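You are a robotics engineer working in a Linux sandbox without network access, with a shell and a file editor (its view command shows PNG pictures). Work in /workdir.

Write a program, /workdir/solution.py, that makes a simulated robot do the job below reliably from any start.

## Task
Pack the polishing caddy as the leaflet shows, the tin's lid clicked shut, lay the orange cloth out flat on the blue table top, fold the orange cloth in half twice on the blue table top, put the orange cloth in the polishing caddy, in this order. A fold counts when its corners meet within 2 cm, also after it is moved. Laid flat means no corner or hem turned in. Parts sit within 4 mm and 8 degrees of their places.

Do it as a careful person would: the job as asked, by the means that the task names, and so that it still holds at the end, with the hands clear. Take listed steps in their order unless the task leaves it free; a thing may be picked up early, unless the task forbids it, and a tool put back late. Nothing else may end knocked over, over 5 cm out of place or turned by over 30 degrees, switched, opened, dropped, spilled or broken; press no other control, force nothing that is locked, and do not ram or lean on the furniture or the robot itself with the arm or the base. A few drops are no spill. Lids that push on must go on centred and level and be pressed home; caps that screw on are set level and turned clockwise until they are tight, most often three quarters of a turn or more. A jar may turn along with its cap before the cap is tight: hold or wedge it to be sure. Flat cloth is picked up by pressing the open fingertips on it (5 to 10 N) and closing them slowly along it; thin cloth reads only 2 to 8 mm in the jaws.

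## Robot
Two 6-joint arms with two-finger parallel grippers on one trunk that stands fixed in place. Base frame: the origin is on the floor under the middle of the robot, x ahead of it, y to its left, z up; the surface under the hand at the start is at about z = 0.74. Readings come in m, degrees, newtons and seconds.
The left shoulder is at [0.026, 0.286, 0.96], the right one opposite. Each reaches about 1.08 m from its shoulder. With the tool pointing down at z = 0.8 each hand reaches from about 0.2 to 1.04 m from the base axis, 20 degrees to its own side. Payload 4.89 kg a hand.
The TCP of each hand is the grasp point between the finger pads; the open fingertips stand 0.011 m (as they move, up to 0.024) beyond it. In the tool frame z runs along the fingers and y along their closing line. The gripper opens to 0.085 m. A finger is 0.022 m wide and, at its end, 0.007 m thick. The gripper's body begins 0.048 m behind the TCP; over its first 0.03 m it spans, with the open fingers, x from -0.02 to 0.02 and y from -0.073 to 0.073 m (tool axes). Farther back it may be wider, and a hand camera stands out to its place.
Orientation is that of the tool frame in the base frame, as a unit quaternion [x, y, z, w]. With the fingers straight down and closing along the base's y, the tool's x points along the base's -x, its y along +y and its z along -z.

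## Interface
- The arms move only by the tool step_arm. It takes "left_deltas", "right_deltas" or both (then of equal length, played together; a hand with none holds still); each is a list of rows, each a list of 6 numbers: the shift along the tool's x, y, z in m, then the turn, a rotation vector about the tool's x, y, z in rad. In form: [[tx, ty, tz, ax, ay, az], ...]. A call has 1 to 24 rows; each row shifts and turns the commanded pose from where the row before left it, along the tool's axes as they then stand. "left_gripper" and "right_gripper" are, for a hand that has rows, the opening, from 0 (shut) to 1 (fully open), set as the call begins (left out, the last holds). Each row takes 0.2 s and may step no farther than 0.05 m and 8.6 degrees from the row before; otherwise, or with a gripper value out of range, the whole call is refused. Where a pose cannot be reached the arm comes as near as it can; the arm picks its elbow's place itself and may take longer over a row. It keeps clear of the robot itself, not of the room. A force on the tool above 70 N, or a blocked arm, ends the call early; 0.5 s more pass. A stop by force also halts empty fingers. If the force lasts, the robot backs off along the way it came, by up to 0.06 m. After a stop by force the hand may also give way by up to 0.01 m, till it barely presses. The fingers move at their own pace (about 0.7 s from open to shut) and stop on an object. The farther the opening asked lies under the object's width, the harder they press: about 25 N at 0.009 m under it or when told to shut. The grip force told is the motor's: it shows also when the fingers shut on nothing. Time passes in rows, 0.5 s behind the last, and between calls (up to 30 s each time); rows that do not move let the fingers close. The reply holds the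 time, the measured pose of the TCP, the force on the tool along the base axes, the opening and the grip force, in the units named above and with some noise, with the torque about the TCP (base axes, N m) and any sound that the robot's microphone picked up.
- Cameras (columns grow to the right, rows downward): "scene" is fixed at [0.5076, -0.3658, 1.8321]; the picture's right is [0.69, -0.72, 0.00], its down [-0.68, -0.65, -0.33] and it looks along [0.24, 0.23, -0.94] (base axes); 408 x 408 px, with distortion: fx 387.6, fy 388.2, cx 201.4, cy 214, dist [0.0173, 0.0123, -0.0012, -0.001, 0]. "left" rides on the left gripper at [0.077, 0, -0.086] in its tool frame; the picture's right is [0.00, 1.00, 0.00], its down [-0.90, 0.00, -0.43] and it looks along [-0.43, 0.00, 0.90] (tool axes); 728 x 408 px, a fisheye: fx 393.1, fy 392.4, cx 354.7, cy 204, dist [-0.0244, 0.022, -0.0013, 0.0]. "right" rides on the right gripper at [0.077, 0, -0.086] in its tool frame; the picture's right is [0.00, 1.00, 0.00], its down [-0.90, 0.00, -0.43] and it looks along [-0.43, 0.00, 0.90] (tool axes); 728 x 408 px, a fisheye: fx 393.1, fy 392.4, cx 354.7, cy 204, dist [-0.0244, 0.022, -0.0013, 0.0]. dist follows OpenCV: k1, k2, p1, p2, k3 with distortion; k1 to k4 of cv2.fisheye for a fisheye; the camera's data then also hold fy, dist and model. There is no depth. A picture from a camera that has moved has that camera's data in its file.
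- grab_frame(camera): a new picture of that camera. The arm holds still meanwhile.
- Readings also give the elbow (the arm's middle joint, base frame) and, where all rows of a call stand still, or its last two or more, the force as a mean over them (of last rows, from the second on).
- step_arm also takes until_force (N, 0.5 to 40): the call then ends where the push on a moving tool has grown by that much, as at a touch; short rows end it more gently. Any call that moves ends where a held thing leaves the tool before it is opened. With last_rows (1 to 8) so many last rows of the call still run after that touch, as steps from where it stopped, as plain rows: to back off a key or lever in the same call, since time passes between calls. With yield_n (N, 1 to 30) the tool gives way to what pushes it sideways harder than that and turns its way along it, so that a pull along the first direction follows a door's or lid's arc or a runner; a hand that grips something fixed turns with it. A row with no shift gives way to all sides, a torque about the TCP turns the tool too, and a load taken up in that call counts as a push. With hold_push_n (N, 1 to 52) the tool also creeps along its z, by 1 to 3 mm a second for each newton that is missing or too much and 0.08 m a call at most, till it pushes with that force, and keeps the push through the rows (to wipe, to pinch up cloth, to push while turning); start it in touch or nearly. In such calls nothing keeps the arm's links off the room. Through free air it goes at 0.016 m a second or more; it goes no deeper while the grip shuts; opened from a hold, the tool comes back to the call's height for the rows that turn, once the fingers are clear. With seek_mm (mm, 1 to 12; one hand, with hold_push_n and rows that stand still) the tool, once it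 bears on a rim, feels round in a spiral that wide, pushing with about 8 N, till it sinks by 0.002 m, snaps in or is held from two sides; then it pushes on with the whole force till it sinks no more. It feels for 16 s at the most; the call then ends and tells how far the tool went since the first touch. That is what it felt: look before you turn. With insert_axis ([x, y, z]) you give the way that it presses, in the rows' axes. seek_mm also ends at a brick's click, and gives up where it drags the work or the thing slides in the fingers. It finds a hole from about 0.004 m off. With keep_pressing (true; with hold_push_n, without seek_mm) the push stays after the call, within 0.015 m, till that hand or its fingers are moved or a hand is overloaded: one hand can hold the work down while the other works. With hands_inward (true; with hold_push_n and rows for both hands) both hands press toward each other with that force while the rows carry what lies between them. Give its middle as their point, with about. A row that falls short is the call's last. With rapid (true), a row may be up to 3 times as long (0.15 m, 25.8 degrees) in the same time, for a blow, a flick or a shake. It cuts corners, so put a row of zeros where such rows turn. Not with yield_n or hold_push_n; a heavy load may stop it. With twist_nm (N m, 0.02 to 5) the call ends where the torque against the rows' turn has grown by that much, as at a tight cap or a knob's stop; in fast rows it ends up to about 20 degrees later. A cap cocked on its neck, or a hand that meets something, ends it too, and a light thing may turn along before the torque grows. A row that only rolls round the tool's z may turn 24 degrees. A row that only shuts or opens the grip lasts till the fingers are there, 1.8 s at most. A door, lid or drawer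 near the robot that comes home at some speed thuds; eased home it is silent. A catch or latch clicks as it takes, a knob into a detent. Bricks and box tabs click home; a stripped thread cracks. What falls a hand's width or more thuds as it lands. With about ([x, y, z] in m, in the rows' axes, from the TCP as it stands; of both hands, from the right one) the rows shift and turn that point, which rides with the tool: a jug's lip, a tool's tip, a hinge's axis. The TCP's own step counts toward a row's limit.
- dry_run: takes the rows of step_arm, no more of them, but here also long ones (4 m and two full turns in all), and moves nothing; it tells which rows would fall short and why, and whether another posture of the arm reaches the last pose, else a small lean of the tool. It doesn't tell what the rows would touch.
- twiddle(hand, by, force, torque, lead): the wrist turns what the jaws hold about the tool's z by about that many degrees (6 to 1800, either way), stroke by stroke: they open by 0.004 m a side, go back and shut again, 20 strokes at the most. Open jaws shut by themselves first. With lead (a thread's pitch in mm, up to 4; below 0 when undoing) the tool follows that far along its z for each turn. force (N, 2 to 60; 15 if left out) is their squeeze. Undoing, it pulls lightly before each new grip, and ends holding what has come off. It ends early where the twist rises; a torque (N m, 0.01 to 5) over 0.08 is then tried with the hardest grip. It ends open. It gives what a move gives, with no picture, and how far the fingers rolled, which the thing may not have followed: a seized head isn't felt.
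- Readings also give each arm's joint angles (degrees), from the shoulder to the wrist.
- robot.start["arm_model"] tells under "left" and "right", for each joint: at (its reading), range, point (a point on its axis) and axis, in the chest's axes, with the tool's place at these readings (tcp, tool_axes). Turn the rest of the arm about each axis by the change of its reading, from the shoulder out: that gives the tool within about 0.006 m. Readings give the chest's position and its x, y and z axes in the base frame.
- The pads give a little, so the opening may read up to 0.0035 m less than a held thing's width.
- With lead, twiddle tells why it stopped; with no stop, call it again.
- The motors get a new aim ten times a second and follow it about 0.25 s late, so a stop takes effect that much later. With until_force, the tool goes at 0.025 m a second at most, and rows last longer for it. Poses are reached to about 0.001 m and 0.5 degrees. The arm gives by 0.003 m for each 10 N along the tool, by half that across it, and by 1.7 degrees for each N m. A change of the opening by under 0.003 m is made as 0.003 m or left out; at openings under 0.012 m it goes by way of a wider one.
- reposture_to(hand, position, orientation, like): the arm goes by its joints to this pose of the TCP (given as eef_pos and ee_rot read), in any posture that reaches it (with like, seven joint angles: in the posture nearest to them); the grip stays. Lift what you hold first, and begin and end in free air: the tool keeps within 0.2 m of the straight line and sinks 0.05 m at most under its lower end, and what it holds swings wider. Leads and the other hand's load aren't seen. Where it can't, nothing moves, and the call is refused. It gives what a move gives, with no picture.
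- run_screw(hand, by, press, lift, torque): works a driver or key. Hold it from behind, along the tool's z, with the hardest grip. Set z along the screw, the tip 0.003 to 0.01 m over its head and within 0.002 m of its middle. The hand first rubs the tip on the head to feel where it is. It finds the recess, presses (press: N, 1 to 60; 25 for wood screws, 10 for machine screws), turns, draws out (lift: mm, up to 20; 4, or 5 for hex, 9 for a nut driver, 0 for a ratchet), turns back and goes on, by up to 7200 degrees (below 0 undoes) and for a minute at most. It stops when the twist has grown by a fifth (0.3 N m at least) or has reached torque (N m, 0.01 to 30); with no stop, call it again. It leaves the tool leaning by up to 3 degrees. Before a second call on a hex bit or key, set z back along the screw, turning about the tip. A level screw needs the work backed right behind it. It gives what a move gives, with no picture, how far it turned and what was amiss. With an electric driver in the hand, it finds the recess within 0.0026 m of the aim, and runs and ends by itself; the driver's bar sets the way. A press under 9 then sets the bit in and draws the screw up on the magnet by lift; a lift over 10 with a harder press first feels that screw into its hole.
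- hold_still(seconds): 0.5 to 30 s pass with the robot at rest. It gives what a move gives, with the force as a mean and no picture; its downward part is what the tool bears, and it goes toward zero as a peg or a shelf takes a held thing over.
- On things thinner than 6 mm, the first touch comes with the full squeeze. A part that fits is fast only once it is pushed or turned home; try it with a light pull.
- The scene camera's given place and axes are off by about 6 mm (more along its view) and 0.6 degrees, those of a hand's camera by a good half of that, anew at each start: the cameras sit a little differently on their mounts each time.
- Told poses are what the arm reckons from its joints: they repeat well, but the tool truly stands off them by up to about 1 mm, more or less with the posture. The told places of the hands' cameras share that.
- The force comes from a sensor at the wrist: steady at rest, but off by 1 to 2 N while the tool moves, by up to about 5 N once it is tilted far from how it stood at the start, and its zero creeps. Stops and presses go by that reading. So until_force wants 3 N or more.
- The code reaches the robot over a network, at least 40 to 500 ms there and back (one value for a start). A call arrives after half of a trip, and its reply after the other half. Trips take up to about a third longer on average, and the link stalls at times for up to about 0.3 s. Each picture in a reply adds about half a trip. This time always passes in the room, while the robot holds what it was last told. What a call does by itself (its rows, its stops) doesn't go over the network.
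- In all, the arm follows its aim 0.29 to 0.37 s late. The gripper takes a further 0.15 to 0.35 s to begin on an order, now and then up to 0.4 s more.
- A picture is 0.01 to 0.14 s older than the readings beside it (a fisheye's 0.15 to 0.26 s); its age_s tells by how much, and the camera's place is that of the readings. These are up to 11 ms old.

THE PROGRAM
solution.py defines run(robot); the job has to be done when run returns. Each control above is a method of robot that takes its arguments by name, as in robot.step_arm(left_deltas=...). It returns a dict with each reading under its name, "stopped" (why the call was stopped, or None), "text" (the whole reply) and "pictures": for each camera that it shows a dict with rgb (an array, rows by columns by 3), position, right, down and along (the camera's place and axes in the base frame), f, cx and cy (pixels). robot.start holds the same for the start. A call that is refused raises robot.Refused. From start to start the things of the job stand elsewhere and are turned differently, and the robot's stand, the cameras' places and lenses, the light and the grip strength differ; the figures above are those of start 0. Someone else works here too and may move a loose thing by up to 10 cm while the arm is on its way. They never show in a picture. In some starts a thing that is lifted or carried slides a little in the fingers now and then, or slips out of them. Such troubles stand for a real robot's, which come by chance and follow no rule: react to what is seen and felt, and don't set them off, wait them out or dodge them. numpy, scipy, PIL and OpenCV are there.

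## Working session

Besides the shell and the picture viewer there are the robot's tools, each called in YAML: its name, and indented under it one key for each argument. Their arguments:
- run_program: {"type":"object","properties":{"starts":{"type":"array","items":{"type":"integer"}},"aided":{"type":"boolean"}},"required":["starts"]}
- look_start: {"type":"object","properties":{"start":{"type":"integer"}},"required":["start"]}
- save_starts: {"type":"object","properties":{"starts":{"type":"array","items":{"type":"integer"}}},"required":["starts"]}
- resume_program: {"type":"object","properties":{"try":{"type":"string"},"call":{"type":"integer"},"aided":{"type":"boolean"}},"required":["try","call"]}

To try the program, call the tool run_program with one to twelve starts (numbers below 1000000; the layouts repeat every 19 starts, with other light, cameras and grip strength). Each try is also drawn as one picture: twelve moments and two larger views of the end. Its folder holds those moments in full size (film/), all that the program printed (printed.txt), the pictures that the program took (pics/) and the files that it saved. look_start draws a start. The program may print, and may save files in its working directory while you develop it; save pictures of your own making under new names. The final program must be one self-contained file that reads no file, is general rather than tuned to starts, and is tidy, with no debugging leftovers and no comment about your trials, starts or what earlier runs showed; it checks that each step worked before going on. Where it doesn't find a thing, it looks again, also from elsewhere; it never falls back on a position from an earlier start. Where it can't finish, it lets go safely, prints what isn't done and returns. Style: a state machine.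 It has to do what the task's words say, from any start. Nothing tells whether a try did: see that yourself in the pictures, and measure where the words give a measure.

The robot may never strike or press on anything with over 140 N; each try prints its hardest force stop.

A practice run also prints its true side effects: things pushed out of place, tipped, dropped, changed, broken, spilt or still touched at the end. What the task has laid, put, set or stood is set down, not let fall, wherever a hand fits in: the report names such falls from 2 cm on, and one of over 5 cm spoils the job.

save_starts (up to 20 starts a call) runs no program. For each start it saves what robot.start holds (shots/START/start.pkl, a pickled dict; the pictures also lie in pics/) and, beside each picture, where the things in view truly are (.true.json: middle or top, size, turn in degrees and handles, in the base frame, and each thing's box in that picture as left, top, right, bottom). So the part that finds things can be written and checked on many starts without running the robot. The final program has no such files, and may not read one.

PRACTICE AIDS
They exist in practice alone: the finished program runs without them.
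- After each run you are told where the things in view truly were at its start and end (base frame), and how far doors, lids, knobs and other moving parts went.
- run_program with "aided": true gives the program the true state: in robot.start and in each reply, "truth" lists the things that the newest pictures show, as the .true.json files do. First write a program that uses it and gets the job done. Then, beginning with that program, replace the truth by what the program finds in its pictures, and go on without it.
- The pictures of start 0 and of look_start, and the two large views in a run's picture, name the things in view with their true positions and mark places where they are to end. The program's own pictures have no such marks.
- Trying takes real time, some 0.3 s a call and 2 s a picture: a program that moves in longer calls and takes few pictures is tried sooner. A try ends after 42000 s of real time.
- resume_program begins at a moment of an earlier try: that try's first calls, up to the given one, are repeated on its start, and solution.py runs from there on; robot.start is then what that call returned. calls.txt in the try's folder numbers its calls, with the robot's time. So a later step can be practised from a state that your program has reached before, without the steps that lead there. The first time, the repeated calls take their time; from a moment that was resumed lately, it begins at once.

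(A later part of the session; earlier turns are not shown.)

```bash
cd /workdir && ls && cat src/folding.py
```

```text
__pycache__
an.py
an10.py
an11.py
an12.py
an13.py
an14.py
an15.py
an16.py
an17.py
an18.py
an19.py
an2.py
an20.py
an21.py
an22.py
an23.py
an3.py
an4.py
an5.py
an6.py
an7.py
an8.py
an9.py
build.sh
dev
mk.py
mont.py
pics
runs
shots
show.sh
solution.py
src
start0
sum.sh
tmp
tools_sheet.py
tools_tab.py


# ---------------------------------------------------------------- the cloth's shapes and the hands' paths

SHEET, STRIP, PACKET = range(3)   # the cloth after no, one and two folds
SIZES = {SHEET: (CLOTH, CLOTH, 0.016), STRIP: (CLOTH, CLOTH / 2, 0.028), PACKET: (CLOTH / 2, CLOTH / 2, 0.036)}
BEARING, TILT = 84, 55            # how a hand comes along the table's edge to what hangs over it
OFF_EDGE = 0.0175                 # how far before that edge its fingertips are
STRIP_OUT, CORNER_OUT = 0.024, 0.035    # how far the strip's end and the packet's open corner hang over that edge
STRIP_LENGTH = 0.319              # the strip is longer than the sheet, as the first fold draws it smooth
WIDEST_STRIP = 0.169              # a strip that is wider on average has hems that do not meet
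FOUR_PLIES = 0.0036               # the least that the jaws read on the packet's four plies
Clamp = namedtuple("Clamp", "tip middle diagonal length roll")      # where and how the packet's open corner is held


def sides(corners):
    return np.roll(corners, -1, 0) - corners


def has_shape(cloth, shape):
    """Whether the outline is a rectangle of the size that the cloth has after that many folds."""
    length, width, slack = SIZES[shape]
    errors = np.r_[np.sort(norm(sides(cloth.corners))) - [width, width, length, length],
                   norm(cloth.corners[:2] - cloth.corners[2:]) - np.hypot(length, width)]
    return abs(errors).max() < slack and abs(cloth.area - length * width) < slack * (length + width)


def hems(corners):
    """The sides of an outline that look most like a whole hem: as long as one, and square at both ends."""
    runs = sides(corners)
    ways = runs / norm(runs)[:, None]
    slant = abs((ways * np.roll(ways, 1, 0)).sum(1))
    cost = abs(norm(runs) - CLOTH) / 0.03 + 3 * (slant + np.roll(slant, -1)) + 2 * (corners + runs / 2)[:, 0]
    return [(corners[k], corners[k] + runs[k]) for k in np.argsort(cost) if cost[k] < cost.min() + 1]


def strip_ends(corners):
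    """The near end and the far end of the strip, each from right to left."""
    return [end[np.argsort(end[:, 1])] for end in np.split(corners[np.argsort(corners[:, 0])], 2)]


def lay_curve(length, drag, rest, count):
    """How a hand lays down cloth that hangs this long: the share still to go, the distance from the end, the height."""
    return [(s, drag * s ** 3 + length * s ** 2, rest + (length + 0.004 - rest) * s) for s in np.linspace(1, 0, count)]


def slanted(tip, bearing, tilt, yaw):
    """The shut fingertips at tip, pointing along bearing and tilted that far from straight down."""
    return pose_at(tip, yaw, toward(bearing) * tilt, TIP)


def tip_of(pose):
    return placed(Z * TIP, pose)


def pointing(pose):
    return unit(flat(axes(pose)[:, 2]))


def parted(pose, opening):
    """The pose at which the lower fingertip, at this opening, stands where it does in the shut pose."""
    _, line, along = axes(pose).T
    return shifted(pose, line * np.sign(line[2]) * opening / 2 + along * (TIP - tip_reach(opening)))


def dipped(poses, opening, back=0.0):
    """Open hands with the upper finger just over the cloth, the lower one far under it, and this far back from it."""
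    dip = opening * np.sin(np.radians(TILT)) - 0.024
    return {h: shifted(parted(pose, opening), -Z * dip - pointing(pose) * back) for h, pose in poses.items()}


def page_turn(edge, near, far, last_tilt):
    """Waypoints on which both hands carry the strip's overhanging end over to its far end."""
    along, waypoints = unit((far - near).sum(0)), [{} for _ in range(25)]
    across = np.cross(Z, along)
    for hand, side, corner, goal in zip(("right", "left"), (1, -1), near, far):
        start = np.array([edge - OFF_EDGE, corner[1] + side * 0.018, TABLE + 0.008])
        beyond, inset = (start - goal) @ along + CLOTH + 0.0095, (start - corner) @ across - 0.004 * (side > 0)
        end = at(goal - along * beyond + across * inset, TABLE + 0.014)
        for waypoint, t in zip(waypoints, np.linspace(0, 1, len(waypoints))):
            bearing = side * (BEARING + (180 - 2 * BEARING) * t)
            share = 0.25 * (1 - np.cos(np.pi * t)) + 0.5 * t
            tip = start + (end - start) * share + Z * 0.1 * (share / 0.36) ** 0.8 * abs((1 - share) / 0.64) ** 1.45
            waypoint[hand] = slanted(tip, bearing, TILT + (last_tilt - TILT) * t, bearing + 90 - side * 180 * t)
    return waypoints


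def dangling(clamp, tip, angle, bend, tilt):
    """The waypoint of the hand that holds the packet's corner, turned by angle and bent down along the diagonal."""
    yaw = BEARING + clamp.roll
    frame = turn(angle) @ spin(np.cross(Z, clamp.diagonal) * bend) @ axes(slanted(tip, BEARING, tilt, yaw))
    return {"right": pose_of(tip, frame, yaw + angle, TIP)}


class Pinches:
    """Two pinches on the cloth that move as if they sat on one bar."""

    def __init__(self, poses):
        self.middle = at(np.mean([tip_of(pose) for pose in poses.values()], 0), TABLE + 0.002)
        self.places = {h: (flat(tip_of(pose) - self.middle), pose[3]) for h, pose in poses.items()}

    def at(self, middle, angle=0.0, lean=(0.0, 0.0), left_lean=None):
        leans = {"right": lean, "left": lean if left_lean is None else left_lean}
        return {h: pose_at(middle + turn(angle) @ place, yaw + angle, leans[h], TIP) for h, (place, yaw) in self.places.items()}


# ---------------------------------------------------------------- folding

class Folding(Worker):
    """The steps that lay the cloth flat, fold it twice and put it in the tray."""

    def __init__(self, robot):
        super().__init__(robot)
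        self.shape = None         # the shape that the cloth was last given
        self.open_corner = None   # where the packet's four free corners lie
        self.clamp = self.angle = None
        self.spreads, self.bite = 0, 0.022

    # -------- planning

    def roomiest(self, options, waypoints_of, opening, *but, enough=0.012):
        """The first option whose waypoints have room to spare, or else the one with the most room."""
        best = (-np.inf, None)
        for option in options:
            room = self.margin(waypoints_of(option), opening, *but)
            if room > enough:
                return option
            best = max(best, (room, option), key=lambda pair: pair[0])
        if best[0] < -0.01:
            raise Trouble("there is no room to handle the cloth")
        return best[1]

    def leftmost(self, farthest):
        """The y up to which other things take up the table, as far out as this x."""
        posts = self.scene.posts("cloth")
        posts = posts[posts[:, 0] < farthest]
        return np.max(posts[:, 1] + posts[:, 2], initial=-0.5)

    def lay_path(self, clamp, angle, first_tilt, last_tilt):
        """Waypoints that lay the hanging packet along a diagonal of the tray; the last one is clear of it."""
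        way = turn(angle) @ clamp.diagonal
        end = on_caddy(self.scene.caddy, [0, TRAY, TABLE]) + turn(angle) @ flat(clamp.tip - clamp.middle) + way * 0.006
        return [dangling(clamp, end + way * ahead + Z * height, angle, 15 * share, last_tilt + (first_tilt - last_tilt) * share)
                for share, ahead, height in lay_curve(clamp.length, 0.035, 0.022, 15) + [(0.0, -self.bite - 0.014, 0.034)]]

    def plan_lay(self, clamps):
        """Of the ways to hold the packet and the tray's four corners, the handiest; it should not hang by the bottles."""
        def cost(option):
            clamp, angle, _, last_tilt = option
            way = wrap(heading(clamp.diagonal) + angle - self.scene.caddy[2] - 45)
            return abs(angle + 45) + 4 * abs(wrap(way, 90)) + 5 * (40 - last_tilt) + 20 * (clamp.roll > 0) + 200 * (abs(way) < 45)

        ways = np.add.outer(np.arange(45, 360, 90), (0, 8, -8)).ravel()
        angles = wrap(self.scene.caddy[2] + ways - heading(clamps[0].diagonal) + 70) - 70
        options = [(clamp, angle, *tilts) for clamp, angle, tilts in product(clamps, angles, ((55, 40), (40, 25), (40, 12)))]
        return self.roomiest(sorted(options, key=cost), lambda option: self.lay_path(*option)[::3], 0.022, "caddy", enough=0.006)

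    # -------- handling

    def pinch(self, points, line, yaw, opening, force):
        """Presses both hands' open fingertips on the cloth, shuts them along the line and lifts a little."""
        arms, yaw = self.arms, yaw + wrap(heading(line) - 90 - yaw, 180)
        poses = {h: pose_at(at(point, TABLE + 0.005), yaw, back=tip_reach(opening)) for h, point in points.items()}
        self.hop({h: shifted(pose, Z * 0.02) for h, pose in poses.items()}, opening)
        arms.rest()
        zero = np.mean([arms.force(h)[2] for h in HANDS])
        arms.go({h: shifted(pose, flat(arms.aim[h] - arms.measured(h))) for h, pose in poses.items()}, step=0.01)
        arms.stay(HANDS, 4, hold_push_n=force + float(np.clip(zero, -2, 2)))
        arms.nudge(HANDS, Z * (TIP - tip_reach(opening)) / 2, grip=0)
        arms.stay(HANDS, 2)
        pinches = Pinches({h: np.r_[arms.measured(h)[:3], poses[h][3:]] for h in HANDS})
        arms.nudge(HANDS, Z * 0.03, step=0.015)
        arms.rest()
        self.check_hold(*HANDS)
        return pinches

    def hem_middles(self, ends, yaw):
        """Each hand looks at a hem from over its middle, where the errors at its two ends cancel."""
        self.hop({h: overlook(pair.mean(0), 0.32, yaw) for h, pair in ends.items()}, 0.04)
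        middles = {}
        for hand, pair in ends.items():
            cloth = find_cloth([self.look(hand)], pair.mean(0))
            seen = cloth and np.array([cloth.exact[np.argmin(norm(cloth.exact - end))] for end in pair])
            if cloth is None or norm(seen - pair).max() > 0.02:
                raise Trouble("the cloth is not where it was")
            middles[hand] = seen.mean(0)
        return middles

    def check_hold(self, *hands):
        if min(self.arms.width(h) for h in hands) < 0.001:
            raise Trouble("the fingers did not get the cloth")

    def release(self, inward, away):
        """Opens the pinches toward the cloth, so that the outer fingers stay where they are, and backs away."""
        arms = self.arms
        lines = {h: axes(arms.aim[h])[:, 1] * np.sign(axes(arms.aim[h])[:, 1] @ inward) for h in HANDS}
        arms.move(*[{h: shifted(arms.aim[h], lines[h] * 0.005 * k) for h in HANDS} for k in (1, 2, 3, 3, 3)], grip=0.03)
        arms.go(*[{h: shifted(arms.aim[h], Z * up - inward * out) for h in HANDS}
                  for out, up in ((away, 0.02), (away + 0.01, 0.06))], step=0.015)
        arms.go({h: raised(arms.aim[h], CRUISE) for h in HANDS})

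    def slide(self, poses, opening, **options):
        """Presses the left fingertips lightly on the cloth at the first pose and takes it along through the others."""
        arms = self.arms
        self.hop({"left": shifted(poses[0], Z * 0.025)}, opening)
        arms.go({"left": shifted(poses[0], Z * 0.012)})
        arms.rest()
        push = float(max(1.0, 4 + arms.force("left")[2]))
        arms.move({"left": shifted(poses[0], -Z * 0.006)}, until_force=3, step=0.004)
        arms.stay(["left"], 2, hold_push_n=push)
        level = arms.aim["left"][2] - poses[0][2]
        arms.go(*[{"left": shifted(pose, Z * level)} for pose in poses[1:] + poses[-1:]], hold_push_n=push, **options)
        arms.nudge(["left"], Z * 0.06, step=0.02)

    def clamp_overhang(self, poses, opening, back):
        """Slips the lower fingers under cloth that hangs over the table's edge, lifts it and shuts the upper ones on it."""
        arms = self.arms
        self.hop(dipped(poses, opening, back), opening)
        arms.go(dipped(poses, opening), step=0.012)
        arms.go({h: parted(pose, opening) for h, pose in poses.items()}, step=0.008)
        for width in (0.042, 0.026, 0.013, 0.0):
            arms.go({h: parted(pose, max(width, 0.003)) for h, pose in poses.items()}, grip=width)
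        arms.stay(poses, 2)
        self.check_hold(*poses)

    def unclamp(self, hands, opening):
        self.arms.move(*[{h: parted(self.arms.aim[h], opening) for h in hands}] * 2, grip=opening)

    # -------- states

    def inspect_cloth(self, middle=None, height=0.46, yaw=0):
        """Looks at the cloth and names the step that its shape and place call for."""
        scene = self.scene
        cloth = self.view_cloth(scene.cloth.corners.mean(0) if middle is None else middle, height, yaw)
        if scene.in_tray(cloth.corners.mean(0), 0.0):
            return "check_all"
        if has_shape(cloth, SHEET):
            self.shape = SHEET
            return "fold_once"
        if self.shape is None or not has_shape(cloth, self.shape):
            return "spread"
        if self.shape == STRIP:
            if cloth.area > WIDEST_STRIP * CLOTH:
                return "spread"
            near, far = strip_ends(cloth.corners)
            overhang, askew = scene.edge + STRIP_LENGTH - far[:, 0].mean(), heading((far - near).sum(0))
            return "fold_again" if abs(overhang - STRIP_OUT) < 0.007 and abs(askew) < 4 else "pull_strip"
        self.open_corner = cloth.corners[np.argmin(norm(cloth.corners - self.open_corner))]
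        askew = wrap(heading(self.open_corner - cloth.corners.mean(0)) + 150)
        return "take_packet" if abs(scene.edge - CORNER_OUT - self.open_corner[0]) < 0.007 and abs(askew) < 22 else "swing_packet"

    def spread(self):
        """Takes both ends of a hem, lets the cloth hang from them and lays it out, far side first."""
        arms, scene, choices = self.arms, self.scene, hems(self.scene.cloth.exact)
        if self.spreads >= 5:
            return None
        if self.shape == STRIP:
            choices = [min(choices, key=lambda hem: hem[0][1] + hem[1][1])]
        hem, self.shape = choices[self.spreads % len(choices)], None
        self.spreads += 1
        inward = np.cross(Z, unit(hem[1] - hem[0]))
        right, left = sorted(hem, key=lambda corner: corner[1] + 0.2 * corner[0])
        along, length = unit(left - right), CLOTH - 0.036
        points = {"right": right + along * 0.0165 + inward * 0.0135, "left": left - along * 0.0165 + inward * 0.0145}
        pinches, angle = self.pinch(points, inward, 0, 0.04, 6), wrap(90 - heading(along))
        x = max(scene.edge + 0.03, 0.45) + 0.032
        end = np.array([x, max(0.08, self.leftmost(x + 0.34) + 0.2), TABLE])
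        up = at(np.minimum(pinches.middle + inward * 0.07, [0.66, 1, 1]), TABLE + 0.27)
        hang = end + (X + Z) * (length + 0.03)
        arms.go(*[pinches.at(up + (hang - up) * t, angle * (0.15 + 0.85 * t), X * 28 * t) for t in np.linspace(0, 1, 13)], step=0.03)
        self.check_hold(*HANDS)
        arms.go(*[pinches.at(end + X * ahead + Z * height, angle, X * 28)
                  for _, ahead, height in lay_curve(length, 0.03, 0.008, 18)], step=0.035)
        self.release(X, 0.03)
        return self.inspect_cloth(end + X * 0.13)

    def fold_once(self):
        """Lifts the cloth by its middle line, so that the halves hang together, and lays it down as a strip."""
        arms, scene, corners = self.arms, self.scene, self.scene.cloth.exact
        a, b, c, d = np.roll(corners, -np.argmin(corners @ (X + Y)), 0)
        along, length = unit(c + d - a - b), CLOTH / 2 - 0.025
        across, middles = np.cross(along, Z), self.hem_middles({"right": np.array([a, b]), "left": np.array([c, d])}, heading(along))
        points = {"right": middles["right"] + along * 0.017 - across * 0.004, "left": middles["left"] - along * 0.017 - across * 0.0054}
        pinches, angle = self.pinch(points, across, 90, 0.05, 8), -heading(along)
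        x = max(scene.edge + 0.03, 0.40) + 0.16
        end = np.array([x, max(0.04, self.leftmost(x + 0.2) + 0.13) - 0.042 + length, TABLE])
        arms.go(pinches.at(pinches.middle + Z * (length + 0.04)), step=0.025)
        arms.go(pinches.at(end - Y * (length + 0.06) + Z * (length + 0.035), angle, -Y * 16), step=0.025)
        arms.rest()
        self.check_hold(*HANDS)
        arms.go(*[pinches.at(end - Y * ahead + Z * height, angle, -Y * (33 - 17 * share), -Y * (55 - 39 * share))
                  for share, ahead, height in lay_curve(length, 0.04, 0.012, 14)], step=0.025)
        self.release(-Y, 0.01)
        self.shape = STRIP
        return self.inspect_cloth(end - Y * 0.06, 0.34, 90)

    def pull_strip(self):
        """Slides the strip till its near end hangs over the table's edge, where both hands have room."""
        edge, (near, far) = self.scene.edge, strip_ends(self.scene.cloth.corners)
        along = unit((far - near).sum(0))

        def turning(lane):
            return page_turn(edge, *strip_ends(rectangle(0, CLOTH, lane, lane + CLOTH / 2, TABLE) + X * (edge - STRIP_OUT)), 50)[::2]

        lane = self.roomiest(max(0.13, 0.56 - edge) + np.arange(0, 0.121, 0.02), turning, 0.018)
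        goal = np.array([edge - STRIP_OUT + 0.15, lane + CLOTH / 4, TABLE + 0.003])
        self.slide([pose_at(at(far.mean(0) - along * (STRIP_LENGTH - 0.15), goal[2]), heading(along), back=tip_reach(FULL)),
                    pose_at(goal, back=tip_reach(FULL))], FULL, step=0.012)
        return self.inspect_cloth(goal, 0.34, 90)

    def fold_again(self):
        """Clamps both plies of the overhanging end from either side and turns it over like a page."""
        arms, edge, (near, far) = self.arms, self.scene.edge, strip_ends(self.scene.cloth.exact)
        tilt = self.roomiest((50, 45, 40), lambda tilt: page_turn(edge, near, far, tilt)[::2], 0.018)
        first, *rest = page_turn(edge, near, far, tilt)
        self.clamp_overhang(first, 0.076, 0.05)
        arms.go(*rest, angle=8.5)
        self.unclamp(HANDS, 0.018)
        arms.go({h: shifted(arms.aim[h], -pointing(arms.aim[h]) * 0.042) for h in HANDS}, step=0.012)
        arms.nudge(HANDS, Z * 0.09)
        self.shape, self.open_corner = PACKET, far[0]
        return self.inspect_cloth(far.mean(0) - X * CLOTH / 4, 0.34, 90)

    def swing_packet(self):
        """With one fingertip, turns the packet and brings its open corner over the table's edge."""
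        edge, corner = self.scene.edge, self.open_corner
        out = unit(corner - self.scene.cloth.corners.mean(0))
        angle, pivot = wrap(-150 - heading(out)), corner - out * 0.15
        finger = at(corner - out * max(0.052, 1.2 * (edge + 0.01 - corner[0])), TABLE + 0.005)
        turned = pivot + turn(angle) @ (corner - pivot)
        shift = X * (edge - CORNER_OUT - turned[0]) + Y * max(0.0, max(0.15, 0.58 - edge) - turned[1])
        yaw = wrap(heading(out) + 90 + angle / 2, 180) - angle / 2
        self.slide([pose_at(pivot + turn(angle * t) @ (finger - pivot) + shift * t ** 3, yaw + angle * t, back=TIP)
                    for t in np.linspace(0, 1, 19)], 0.0, angle=8.5)
        self.open_corner = turned + shift
        return self.inspect_cloth(self.open_corner - toward(-150) * 0.11, 0.34, 0)

    def take_packet(self):
        """Clamps all four free corners at once, deeper if the jaws read too thin for that, and lifts the packet by them."""
        arms, corner = self.arms, self.open_corner
        diagonal = unit(self.scene.cloth.corners.mean(0) - corner)
        tip, middle = np.array([self.scene.edge - OFF_EDGE, corner[1] + self.bite, TABLE + 0.006]), corner + diagonal * 0.111
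        length = (middle - tip) @ diagonal + 0.111
        clamp = self.plan_lay([Clamp(tip, middle, diagonal, length, roll) for roll in (-90, 90)])[0]
        tilt = self.roomiest((55, 50, 45), lambda tilt: [dipped(dangling(clamp, tip, 0, 0, tilt), 0.068, 0.055)], 0.068)
        self.park("left")
        poses = dangling(clamp, tip, 0, 0, tilt)
        self.clamp_overhang(poses, 0.068, 0.031 + self.bite)
        if arms.width("right") < FOUR_PLIES and self.bite < 0.035:
            self.unclamp(["right"], 0.068)
            arms.go(dipped(poses, 0.068), dipped(poses, 0.068, 0.031 + self.bite), step=0.012)
            self.bite += 0.008
            return self.inspect_cloth(middle, 0.34, 0)
        arms.go(*[dangling(clamp, tip + diagonal * length * 0.7 * t * t + Z * (length + 0.06) * t, 0, 15 * t, tilt + (TILT - tilt) * t)
                  for t in np.linspace(0, 1, 10)[1:]])
        self.check_hold("right")
        self.clamp, self.angle = clamp, 0.0
        return "carry_packet"

    def carry_packet(self):
        """Carries the packet over the tray; the other hand then looks whether the caddy is still there."""
        arms, scene, clamp = self.arms, self.scene, self.clamp
        plan = self.plan_lay([clamp])
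        angle, tilt, z = plan[1] - self.angle, plan[2], TABLE + clamp.length + 0.13
        start, end = at(tip_of(arms.aim["right"]), z), at(tip_of(self.lay_path(*plan)[0]["right"]), z)
        middle = np.minimum((start + end) / 2, [0.68, 1, 2])
        way = [dangling(clamp, (1 - t) ** 2 * start + 2 * t * (1 - t) * middle + t * t * (end + unit(middle - end) * 0.03),
                        self.angle + angle * t, 15, TILT + (tilt - TILT) * t - 25 * np.sin(np.pi * t) * (abs(angle) > 100))
               for t in np.linspace(0, 1, 12)]
        arms.go(*[{"right": arms.reach["right"].nearest(waypoint["right"])} for waypoint in way])
        self.angle, before = plan[1], scene.caddy
        for yaw in (-90, -60):
            self.hop({"left": overlook(before, 0.55, yaw, 35)})
            view = self.look("left")
            view.hide(placed(hand_points(0.0), arms.aim["right"]))
            view.hide_colour("cloth")
            if scene.update_caddy([view]):
                break
        self.park("left")
        return "lay_packet" if norm((scene.caddy - before) * [1, 1, 0.002]) < 0.012 else "carry_packet"

    def lay_packet(self):
        """Lays the packet in the tray, and draws the lower finger out along the diagonal."""
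        arms, plan = self.arms, self.plan_lay([self.clamp])
        if abs(plan[1] - self.angle) > 20:
            return "carry_packet"
        first, *rest, out = self.lay_path(*plan)
        arms.go({"right": arms.reach["right"].nearest(shifted(first["right"], Z * 0.035))})
        arms.rest()
        self.check_hold("right")
        arms.go(first, *rest, step=0.025)
        self.unclamp(["right"], 0.022)
        pose = parted(out["right"], 0.022)
        arms.go({"right": pose}, step=0.008)
        arms.go({"right": arms.reach["right"].nearest(np.r_[pose[:3] + Z * 0.08, pose[3], pose[4:] * 0.6])}, step=0.02)
        return "check_all"
```

```bash
cd /workdir && cat dev/e18.py && cat build.sh && cat src/motion.py
```

```text
# ---- cloth-only experiment
V={}
def dump(J,name):
    S=J.scene
    pickle.dump(dict(edge=S.edge,caddy=S.caddy,cloth=tuple(S.cloth),leaflet=S.leaflet,cameras=J.cameras,shape=J.shape,open_corner=J.open_corner,aim=J.arms.aim,state=name,calls=J.robot.calls),open(f'state_{name}_{J.robot.calls}.pkl','wb'))
def clear(J):
    A=J.arms; T=J.robot.T; P=sorted([np.array(T[n]['centre']) for n in PARTS if n in T],key=lambda p:-p[1]); lim=0.55
    for p in P:
        if p[0]>J.scene.edge+0.46 or p[1]>lim or A.reach['left'].spare(pose_at(at(p-Y*0.05,0.88)))<0.005: continue
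        a=pose_at(at(p-Y*0.05,TABLE+0.006),90,back=TIP); b=shifted(a,Y*(lim+0.02-p[1])); b[0]=min(b[0],0.85)
        A.move(*[{'left':w} for w in (shifted(a,Z*0.11),a,b,shifted(b,Z*0.11))],grip=0.018,step=0.035)
    J.scene.parts={}; J.scene.packed=list(PARTS); J.scene.place_caddy(Fit(at(J.scene.caddy,TABLE),turn(J.scene.caddy[2]),1,99))

def page_turn(edge, near, far, last_tilt):
    along, waypoints = unit((far - near).sum(0)), [{} for _ in range(25)]
    across = np.cross(Z, along)
    for hand, side, corner, goal, H in zip(("right", "left"), (1, -1), near, far, V['H']):
        start = np.array([edge - OFF_EDGE, corner[1] + side * 0.018, TABLE + 0.008])
        beyond, inset = (start - goal) @ along + CLOTH + 0.0095 + V['lb']*(side<0) + V.get('rb',0)*(side>0), (start - corner) @ across - 0.004 * (side > 0)
        end = at(goal - along * beyond + across * inset, TABLE + 0.014)
        for waypoint, t in zip(waypoints, np.linspace(0, 1, len(waypoints))):
            bearing = side * (BEARING + (180 - 2 * BEARING) * t)
            share = 0.25 * (1 - np.cos(np.pi * t)) + 0.5 * t
            rise = np.interp(share, [0, .1, .25, .5, .65, .8, .92, 1], [0, .255, .555, 1, .865, .62, .335, 0])
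            tip = start + (end - start) * share + (Z * H + across*side*0.002) * rise
            waypoint[hand] = slanted(tip, bearing, TILT + (last_tilt - TILT) * t, bearing + 90 - side * 180 * t)
    return waypoints
def snap(J,tag,*cams):
    spy=J.robot; old=spy.state; spy.state=tag; J.arms.rest()
    for c in cams: spy.grab_frame(c)
    spy.cloth('   SNAP '+tag); spy.state=old
def end(J):
    J.park('left'); J.hop({"right": overlook(on_caddy(J.scene.caddy,[0,TRAY,TABLE]), 0.26, 0)}); snap(J,'end','right'); J.robot.cloth('   END')
Job.check_all=end
def carry_packet(self):
    arms, scene, clamp = self.arms, self.scene, self.clamp
    plan = self.plan_lay([clamp]); log('== carry_packet')
    angle, tilt, z = plan[1] - self.angle, plan[2], TABLE + clamp.length + 0.13
    start, end = at(tip_of(arms.aim["right"]), z), at(tip_of(self.lay_path(*plan)[0]["right"]), z)
    middle = np.minimum((start + end) / 2, [0.68, 1, 2])
    way = [dangling(clamp, (1 - t) ** 2 * start + 2 * t * (1 - t) * middle + t * t * (end + unit(middle - end) * 0.03),
                    self.angle + angle * t, 15, TILT + (tilt - TILT) * t - 25 * np.sin(np.pi * t) * (abs(angle) > 100))
           for t in np.linspace(0, 1, 12)]
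    arms.go(*[{"right": arms.reach["right"].nearest(waypoint["right"])} for waypoint in way])
    self.angle=plan[1]; self.look('right'); return 'lay_packet'
Job.carry_packet=carry_packet
def play(J,state):
    for _ in range(11):
        state=getattr(J,state)()
        if state is None or state=='spread' and J.spreads: break
def run(robot):
    k=KEYS[round(float(robot.start['pictures']['scene']['position'].sum()),4)]; V.update(VARS[k]); log('VAR',V); globals().update(V.get('G',{}))
    spy=Spy(robot); J=spy.job=Job(spy); S=J.scene
    J.cameras={h:{a:np.array(b) for a,b in c.items()} for h,c in CAMS[k].items()}; S.edge=0.46; S.caddy=np.array([0.789,-0.351,21.]); S.leaflet=np.array(LEAFLET)
    C=np.array(spy.T['orange cloth']['corners']); S.cloth=Cloth(C,C,.06,True)
    clear(J); play(J,'inspect_cloth')
#!/bin/sh
# build.sh [extra files]: concatenates the sources into solution.py
cd /workdir; cat src/motion.py src/pack.py src/vision.py src/finders.py src/scene.py src/packing.py src/folding.py src/job.py "$@" > solution.py
python3 -m py_compile solution.py && wc solution.py
"""Packs the polishing caddy, lays the cloth flat, folds it twice and lays it in the caddy's tray."""
import re
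from collections import Counter, namedtuple
from copy import copy
from itertools import combinations, product

import cv2
import numpy as np
from scipy.optimize import least_squares
from scipy.spatial.transform import Rotation

X, Y, Z = np.eye(3)
HANDS = ("left", "right")
TABLE = 0.74                      # height of the table top
FULL = 0.085                      # widest opening of the jaws
TIP = 0.0245                      # how far the shut fingertips stand beyond the TCP
DOWN = np.diag([-1.0, 1.0, -1.0])


class Trouble(Exception):
    """A step did not work out."""


# ---------------------------------------------------------------- geometry
# A pose is [x, y, z, yaw, lean_x, lean_y]: the TCP, the roll about the fingers and how many
# degrees the fingers lean from straight down toward the base's x and y.

def norm(v):
    return np.linalg.norm(v, axis=-1)


def unit(v):
    return np.asarray(v, float) / norm(v)


def at(v, z):
    return np.array([v[0], v[1], z], float)


def flat(v):
    return at(v, 0.0)


def heading(v):
    return np.degrees(np.arctan2(v[1], v[0]))


def toward(angle):
    return np.array([np.cos(np.radians(angle)), np.sin(np.radians(angle)), 0.0])


def wrap(angle, period=360.0):
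    return (angle + period / 2) % period - period / 2


def spin(degrees):
    return cv2.Rodrigues(np.radians(np.asarray(degrees, float)))[0]


def turn(angle):
    return spin(Z * angle)


def tip_reach(opening):
    """How far the fingertips stand beyond the TCP at this opening."""
    return TIP - 0.057 * (0.9956 - np.sqrt(1 - (opening / 0.114 - 0.094) ** 2))


def axes(pose):
    return spin([pose[5], -pose[4], 0.0]) @ turn(pose[3]) @ DOWN


def pose_at(point, yaw=0.0, lean=(0.0, 0.0), back=0.0):
    """The pose whose TCP stands `back` behind the point."""
    pose = np.array([*point, yaw, lean[0], lean[1]], float)
    pose[:3] -= axes(pose)[:, 2] * back
    return pose


def pose_of(point, frame, near_yaw, back=0.0):
    """As pose_at, for tool axes given as a matrix."""
    side = np.hypot(*frame[:2, 2])
    lean = frame[:2, 2] * np.degrees(np.arctan2(side, -frame[2, 2])) / max(side, 1e-9)
    yaw = heading((spin([-lean[1], lean[0], 0.0]) @ frame @ DOWN)[:, 0])
    return pose_at(point, near_yaw + wrap(yaw - near_yaw), lean, back)


def leaning(point, yaw, lean, back=0.0):
    """A pose that leans about the closing line of the fingers."""
    return pose_at(point, yaw, toward(yaw) * lean, back)


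def lean_of(pose):
    return pose[4:] @ toward(pose[3])[:2]


def shifted(pose, by):
    return np.r_[pose[:3] + by, pose[3:]]


def raised(pose, z):
    """The pose, lifted to the height z if it is lower."""
    return shifted(pose, Z * max(0.0, z - pose[2]))


def placed(points, pose):
    """From tool axes to the base frame."""
    return pose[:3] + points @ axes(pose).T


def box_points(xs, ys, zs):
    return np.stack(np.meshgrid(xs, ys, zs), -1).reshape(-1, 3)


def hand_points(opening):
    """Points on the outside of the fingers, the gripper, its camera and the wrist, in tool axes."""
    half, tip = opening / 2, tip_reach(opening)
    side = np.vstack([box_points([-0.011, 0, 0.011], [half, half + 0.008], [tip, tip - 0.018]),
                      box_points([-0.014, 0.014], [half, half + 0.02], [tip - 0.038]),
                      box_points([-0.02, 0, 0.02], [0.02, 0.035, 0.05 + half / 2], [-0.04, -0.07])])
    ring = np.array([toward(a) for a in range(0, 360, 30)])
    return np.vstack([side, side * [1, -1, 1],
                      box_points([0.058, 0.077, 0.096], [-0.018, 0.018], [-0.068, -0.1]),
                      box_points([-0.06], [-0.025, 0.025], [-0.08, -0.13]),
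                      *[ring * r - Z * z for r, z in ((0.04, 0.078), (0.045, 0.13), (0.06, 0.19), (0.065, 0.26))]])


def clearance(points, posts):
    """Least gap between points and upright posts, given as rows of x, y, radius and top."""
    if not len(posts):
        return 1.0
    beside = norm(points[:, None, :2] - posts[:, :2]) - posts[:, 2]
    return np.maximum(beside, points[:, None, 2] - posts[:, 3]).min()


# ---------------------------------------------------------------- the arms

BOWL = np.array([-Z] + [toward(a) * r - Z * np.sqrt(1 - r * r) for a in range(0, 360, 60) for r in (0.7, 1.0)])


class Reach:
    """Tells from the arm's model whether it can take a pose, and where its wrist then is."""

    def __init__(self, start, hand):
        model = start["arm_model"][hand]
        p, normal = np.array(model["point"]), np.array(model["axis"][1])
        span = lambda a, b: norm((a - b) - normal * ((a - b) @ normal))
        self.base = p[0] + start["chest position"]
        self.offset, self.forearm_offset = (p[5] - p[0]) @ normal, (p[4] - p[0]) @ normal
        self.length = span(p[3], p[1]) + span(p[4], p[3])
        self.link = span(at(p[6], p[5][2]), p[5])
        self.hand = p[5][2] - model["tcp"][2]

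    def posture(self, pose):
        """The wrist seen from the shoulder, the heading of the arm's plane and the way of the wrist's link."""
        z = axes(pose)[:, 2]
        wrist = pose[:3] - self.hand * z - self.base
        plane = heading(wrist) - np.degrees(np.arcsin(np.clip(self.offset / np.hypot(*wrist[:2]), -1, 1)))
        return wrist, plane, unit(-z[2] * toward(plane) + (z @ toward(plane)) * Z)

    def spare_length(self, wrist, plane, link):
        end = wrist - self.link * link
        return self.length - np.hypot(end @ toward(plane), end[2])

    def spare(self, pose):
        """Length that the arm has to spare at this pose; below zero as well if the wrist cannot roll so far."""
        x, _, z = axes(pose).T
        wrist, plane, link = self.posture(pose)
        roll = np.degrees(np.arctan2(np.cross(link, x) @ z, -link @ x))
        roll = pose[3] - plane + wrap(roll - pose[3] + plane)
        return min(self.spare_length(wrist, plane, link), (170 - abs(roll)) * 0.002, np.hypot(*wrist[:2]) - 0.22)

    def nearest(self, pose):
        """The pose, drawn toward the shoulder if it is too far out."""
        lack = max(0.0, 0.015 - self.spare_length(*self.posture(pose)))
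        return shifted(pose, unit(flat(self.base - pose[:3])) * lack * 1.2)

    def wrist_points(self, pose):
        """Points on the underside of the wrist's housings, which hang low when the hand is slanted."""
        wrist, plane, link = self.posture(pose)
        side = toward(plane + 90) * (self.forearm_offset - self.offset)
        end = wrist + self.base - self.link * link
        middles = np.array([end + side * k for k in (0.9, 0.45, 0.0)] + [end + link * self.link * k for k in (0.6, 1.2)])
        return np.vstack([(middles[:, None] + 0.05 * BOWL).reshape(-1, 3), end + side + 0.07 * BOWL])


class Arms:
    """Moves the hands through poses in the base frame and keeps the newest readings."""

    def __init__(self, robot):
        self.robot, self.last = robot, robot.start
        self.reach = {h: Reach(robot.start, h) for h in HANDS}
        self.aim = {h: np.zeros(6) for h in HANDS}
        self.aim = {h: self.measured(h) for h in HANDS}
        self.adrift = set()       # hands whose aim is only estimated, after a stop or a push
        self.clicked = False

    def take(self, reply):
        self.last = reply
        self.clicked |= bool(re.search("heard:.*(snap|click)", reply["text"]))

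    def measured(self, hand):
        frame = Rotation.from_quat(self.last[hand + "_ee_rot"]).as_matrix()
        return pose_of(self.last[hand + "_eef_pos"], frame, self.aim[hand][3])

    def force(self, hand):
        return np.array(self.last[hand + "_ft_force"])

    def width(self, hand):
        return self.last[hand + "_width"]

    def path(self, waypoints, step, angle):
        now = {h: self.aim[h] for h in waypoints[0]}
        path = {h: [] for h in now}
        for goal in waypoints:
            count = max(max(norm((goal[h] - now[h])[:3]) / step, norm((goal[h] - now[h])[3:]) / angle) for h in now)
            for h in now:
                path[h] += list(np.linspace(now[h], goal[h], max(1, int(np.ceil(count - 1e-6))) + 1)[1:])
            now = goal
        return path

    def rows(self, hand, poses):
        return [[*map(float, axes(a).T @ (b - a)[:3]), *map(float, Rotation.from_matrix(axes(a).T @ axes(b)).as_rotvec())]
                for a, b in zip([self.aim[hand]] + poses, poses)]

    def move(self, *waypoints, step=0.048, angle=8.0, grip=None, **options):
        """Goes through waypoints ({hand: pose}). Returns False if the robot stopped it on the way."""
        path = self.path(waypoints, step, angle)
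        for first in range(0, len(next(iter(path.values()))), 24):
            part = {h: poses[first:first + 24] for h, poses in path.items()}
            orders = {h + "_deltas": self.rows(h, poses) for h, poses in part.items()}
            if grip is not None:
                orders.update({h + "_gripper": float(np.clip(grip / FULL, 0, 1)) for h in part})
            self.take(self.robot.step_arm(**orders, **options))
            short = "out of reach" in self.last["text"]
            for h, poses in part.items():
                self.keep_track(h, poses[-1], short or self.last["stopped"], "hold_push_n" in options)
            if short:
                raise Trouble("an arm could not reach a pose")
            if self.last["stopped"]:
                return False
        return True

    def keep_track(self, hand, goal, cut_short, pushed):
        """Works out where the hand is commanded to be: a stop or a push leaves that off the goal."""
        self.aim[hand] = goal
        seen, give = self.measured(hand), 0.0003 * self.force(hand)
        loaded = norm(self.force(hand)) > 3
        if cut_short:
            turned = norm((seen - goal)[3:]) > 1.5
            self.aim[hand] = shifted(seen if turned else np.r_[seen[:3], goal[3:]], -give * loaded)
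            self.adrift.add(hand)
        elif pushed:
            along = axes(seen)[:, 2]
            self.aim[hand] = shifted(goal, along * (((seen - goal)[:3] - give) @ along))
            self.adrift.add(hand)

    def rest(self):
        """Waits till the hands are at rest; those in free air then take their aim from where they stand."""
        self.take(self.robot.hold_still(seconds=0.5))
        for hand in [h for h in self.adrift if norm(self.force(h)) < 3]:
            self.aim[hand] = np.r_[self.measured(hand)[:3], self.aim[hand][3:]]
            self.adrift.remove(hand)

    def go(self, *waypoints, **options):
        """A move through free air, which nothing should stop."""
        if not self.move(*waypoints, **options):
            raise Trouble(self.last["stopped"])

    def stay(self, hands, rows=1, **options):
        return self.move(*[{h: self.aim[h] for h in hands}] * rows, **options)

    def nudge(self, hands, by, **options):
        return self.move({h: shifted(self.aim[h], by) for h in hands}, **options)
```

```bash
cd /workdir && cat src/job.py && cat src/scene.py
```

```text
# ---------------------------------------------------------------- the whole job

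MOST_STEPS, MOST_TROUBLES = 90, 10


class Job(Packing, Folding):
    """The state machine: each state is a method that returns the name of the next one, or None at the end."""

    def __init__(self, robot):
        super().__init__(robot)
        self.troubles, self.checks, self.stowed = 0, 0, False

    def let_everything_go(self):
        """Lowers what the hands hold till it rests, opens them and takes them up."""
        arms = self.arms
        for hand in HANDS:
            if self.grip is not None and hand == self.plan.hand or 0.001 < arms.width(hand) < 0.012:
                arms.nudge([hand], Z * min(0.0, TABLE + 0.012 - tip_of(arms.aim[hand])[2]), until_force=4, step=0.02)
        self.grip = None
        for hand in HANDS:
            arms.stay([hand], grip=min(FULL, arms.width(hand) + 0.025))
        for hand in HANDS:
            arms.move({hand: raised(arms.aim[hand], CRUISE)}, step=0.025)

    def recover(self):
        """Frees the hands after a step has failed, so that the work can go on from a new look at the table."""
        self.arms.rest()
        if self.grip is not None and not self.still_holding():
            self.scene.parts.pop(self.name)
            self.grip = None
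        if self.grip is not None and self.troubles % 3:
            return "set_down"
        self.let_everything_go()
        return "survey"

    def check_all(self):
        """Looks into the caddy, from more sides if need be, to see that everything is in its place."""
        scene, views, seen = self.scene, [], {TIN}
        self.checks += 1
        self.park("left")
        for yaw in (0, 70, -70):
            self.hop({"right": overlook(scene.caddy, 0.34, yaw)})
            views.append(self.look("right"))
            bare = copy(views[-1])
            bare.hide_colour("cloth")
            scene.update_caddy([bare])
            seen |= {name for name in PARTS if name not in seen and sure(fit_seat(views[-1:], scene.caddy, name), 0.65)}
            cloth = find_cloth(views, scene.caddy)
            scene.cloth = cloth or scene.cloth
            self.stowed = bool(cloth and has_shape(cloth, PACKET) and scene.in_tray(cloth.corners, 0.012))
            if self.stowed and len(seen) == len(PARTS):
                break
        scene.packed = [name for name in scene.packed if name in seen]
        return "fetch" if scene.loose() and self.checks < 3 else None

    def undone(self):
        tasks = {f"the {name} is not in its place": name in self.scene.packed for name in PARTS}
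        tasks.update({"the cloth is not laid flat": self.shape is not None, "the cloth is not folded twice": self.shape == PACKET,
                      "the cloth does not lie folded in the caddy": self.stowed})
        return [task for task, done in tasks.items() if not done]

    def run(self):
        state = "survey"
        for _ in range(MOST_STEPS):
            try:
                state = getattr(self, state)()
            except Exception as trouble:
                print(f"{state} failed: {trouble}")
                state, self.troubles = "recover", self.troubles + 1
            if state is None or self.troubles > MOST_TROUBLES:
                break
        try:
            if state is not None:
                self.let_everything_go()
            self.park(*HANDS)
        except (Trouble, self.robot.Refused) as trouble:
            print(f"The hands are not parked: {trouble}")
        print("Not done: " + "; ".join(self.undone()) + "." if self.undone() else "The job is done.")


def run(robot):
    Job(robot).run()


# ---------------------------------------------------------------- what is where

class Scene:
    """What is known of the things on the table."""

    def __init__(self):
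        self.edge = self.caddy = self.cloth = None
        self.leaflet = np.zeros((0, 4))
        self.parts, self.packed = {}, []

    def loose(self):
        return [name for name in PARTS if name not in self.packed]

    def support(self, point):
        """The height at which a thing would stand at this point."""
        x, y, _ = flat(point - self.caddy) @ turn(self.caddy[2])
        if abs(x) < 0.11 and abs(y) < 0.14:
            return FLOOR if y < 0.07 else BLOCK
        return TABLE + 0.004 * (cv2.pointPolygonTest(self.cloth.corners[:, :2].astype(np.float32), tuple(point[:2]), False) > 0)

    def in_seat(self, name):
        place = self.parts.get(name, NOTHING)
        return abs(place.origin - seat(self.caddy, name)).max() < 0.0048 and upright(place)

    def place_caddy(self, found):
        self.caddy = at(found.origin, heading(found.frame[:, 0]))
        self.parts.update({name: Fit(seat(self.caddy, name), np.eye(3), 0, 0) for name in self.packed})

    def update_caddy(self, views):
        """Takes the caddy's place from these pictures. False if they do not show it."""
        for view, name in product(views, self.packed):
            view.hide(body(name, self.parts[name]))
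        if self.caddy is None:
            found = find_caddy(views, self.edge, self.packed)
        else:
            found = fit_caddy(views, self.caddy, self.packed)
            if not sure(found, 0.66):
                maybe_filled = self.packed + self.loose()[:1]
                found = max(found, find_caddy(views, self.edge, maybe_filled, self.caddy), key=lambda f: f.count * f.share ** 2)
        if sure(found):
            self.place_caddy(found)
        return sure(found)

    def update_part(self, views, name):
        """Takes a loose part's place from these pictures. False if they do not show it."""
        searches = [(lambda: fit_seat(views, self.caddy, name), 0.48, name == self.loose()[0]),
                    (lambda: refit(views, name, self.parts[name]), 0.72, name in self.parts),
                    (lambda: find_part(views, name, self), 0.6, True)]
        for search, share, fitting in searches:
            found = search() if fitting else NOTHING
            if sure(found, share):
                self.parts[name] = found
                return True
        return False

    def tray_rim(self):
        return outline(on_caddy(self.caddy, rectangle(-0.1075, 0.1075, -0.138, 0.0685, RIM)), 0.006)

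    def in_tray(self, points, slack):
        offsets = (points - on_caddy(self.caddy, [0, TRAY, 0])) @ turn(self.caddy[2])
        return (abs(offsets[..., :2]) < np.add([0.105, 0.101], slack)).all()

    def posts(self, *but):
        """Everything that the hands keep clear of, but for the things named."""
        rows = [self.leaflet]
        for name, place in self.parts.items():
            if name not in but:
                radius, axis = PARTS[name].width / 2, place.frame[:, 2]
                line = np.linspace(place.origin, place.origin + axis * PARTS[name].height, 5)
                rows.append(as_posts(line + Z * radius * norm(axis[:2]), radius))
        if "caddy" not in but:
            block = outline(on_caddy(self.caddy, rectangle(-0.105, 0.105, 0.075, 0.135, BLOCK - 0.002)))
            rows += [as_posts(self.tray_rim(), 0.002), as_posts(block, 0.005)]
        if "cloth" not in but:
            rows.append(as_posts(outline(self.cloth.corners + Z * 0.003), 0.003))
        return np.vstack(rows)

    def bare_spots(self, name, room):
        """Places on the table with this much room around them, those on the part's way to its well first."""
        posts, found = self.posts(name), []
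        for spot in box_points(self.edge + np.arange(0.06, 0.37, 0.03), np.arange(-0.45, 0.46, 0.03), [TABLE]):
            gap = clearance(spot[None], posts)
            if gap > room and self.support(spot) == TABLE:
                way = norm(spot - self.parts[name].origin) + norm(spot - seat(self.caddy, name))
                found.append((way + 0.01 / min(gap - room + 0.02, 0.06), spot))
        return [spot for _, spot in sorted(found, key=lambda pair: pair[0])]


# ---------------------------------------------------------------- looking and getting about

OTHER = {"left": "right", "right": "left"}
PARK = {"left": pose_at([0.42, 0.58, 1.0]), "right": pose_at([0.50, -0.45, 1.0])}
CRUISE = TABLE + 0.19             # a hand at this height passes over everything but the leaflet


def overlook(point, height, yaw, lean=0):
    """The pose at which a hand's camera, this far from a point of the table, has it in the middle of its free view."""
    pose = leaning(at(point, TABLE), yaw, lean)
    return shifted(pose, -axes(pose) @ [0.077 - 0.34 * height, 0, height - 0.086])


class Worker:
    """What all the steps share."""

    def __init__(self, robot):
        self.robot, self.arms, self.scene = robot, Arms(robot), Scene()
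        self.cameras = {}         # for each hand, its camera's mount and gains

    def look(self, hand, hide=True):
        self.arms.rest()
        view = View(self.robot.grab_frame(camera=hand)["pictures"][hand], **self.cameras.get(hand, {}))
        if hide:
            view.hide_fingers(self.arms.measured(hand), self.arms.width(hand))
        return view

    def gap(self, hand, pose, hull, posts):
        """Room between the posts and the hand with its wrist, and between the table and the wrist."""
        wrist = self.arms.reach[hand].wrist_points(pose)
        near = posts[norm(posts[:, :2] - pose[:2]) < 0.5]
        over_table = np.maximum(wrist[:, 2] - TABLE, self.scene.edge - wrist[:, 0])
        return min(clearance(np.vstack([placed(hull, pose), wrist]), near), over_table.min())

    def margin(self, waypoints, opening, *but):
        """The least room or spare reach on the way through these waypoints."""
        hull, posts = hand_points(opening), self.scene.posts("cloth", *but)
        return min(min(self.arms.reach[h].spare(pose), self.gap(h, pose, hull, posts)) for w in waypoints for h, pose in w.items())

    def hop(self, goals, grip=FULL):
        """Takes empty hands up, across and down to new poses."""
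        arms = self.arms
        above = lambda poses: {h: arms.reach[h].nearest(raised(pose, CRUISE)) for h, pose in poses.items()}
        low = {h: arms.aim[h] for h in goals if arms.aim[h][2] < CRUISE - 0.005}
        if low:
            arms.go(above(low))
        arms.go(above(goals), grip=grip)
        if any(pose[2] < CRUISE for pose in goals.values()):
            arms.go(goals, step=0.025)

    def park(self, *hands):
        away = [h for h in hands if norm(self.arms.aim[h] - PARK[h]) > 0.01]
        if away:
            self.hop({h: PARK[h] for h in away})

    def view_cloth(self, middle, height, yaw):
        """Finds the cloth with the left hand's camera, from more sides if some of it is out of sight."""
        views = []
        self.park("right")
        for rise, twist in ((0.0, 0), (0.04, 0), (0.04, 60), (0.08, -60)):
            self.hop({"left": overlook(middle, min(height + rise, 0.5), yaw + twist)})
            views.append(self.look("left"))
            cloth = find_cloth(views, middle)
            if cloth and cloth.whole:
                self.scene.cloth = cloth
                return cloth
            if cloth:
                middle = cloth.corners.mean(0)
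        raise Trouble("the cloth is not in sight")
```

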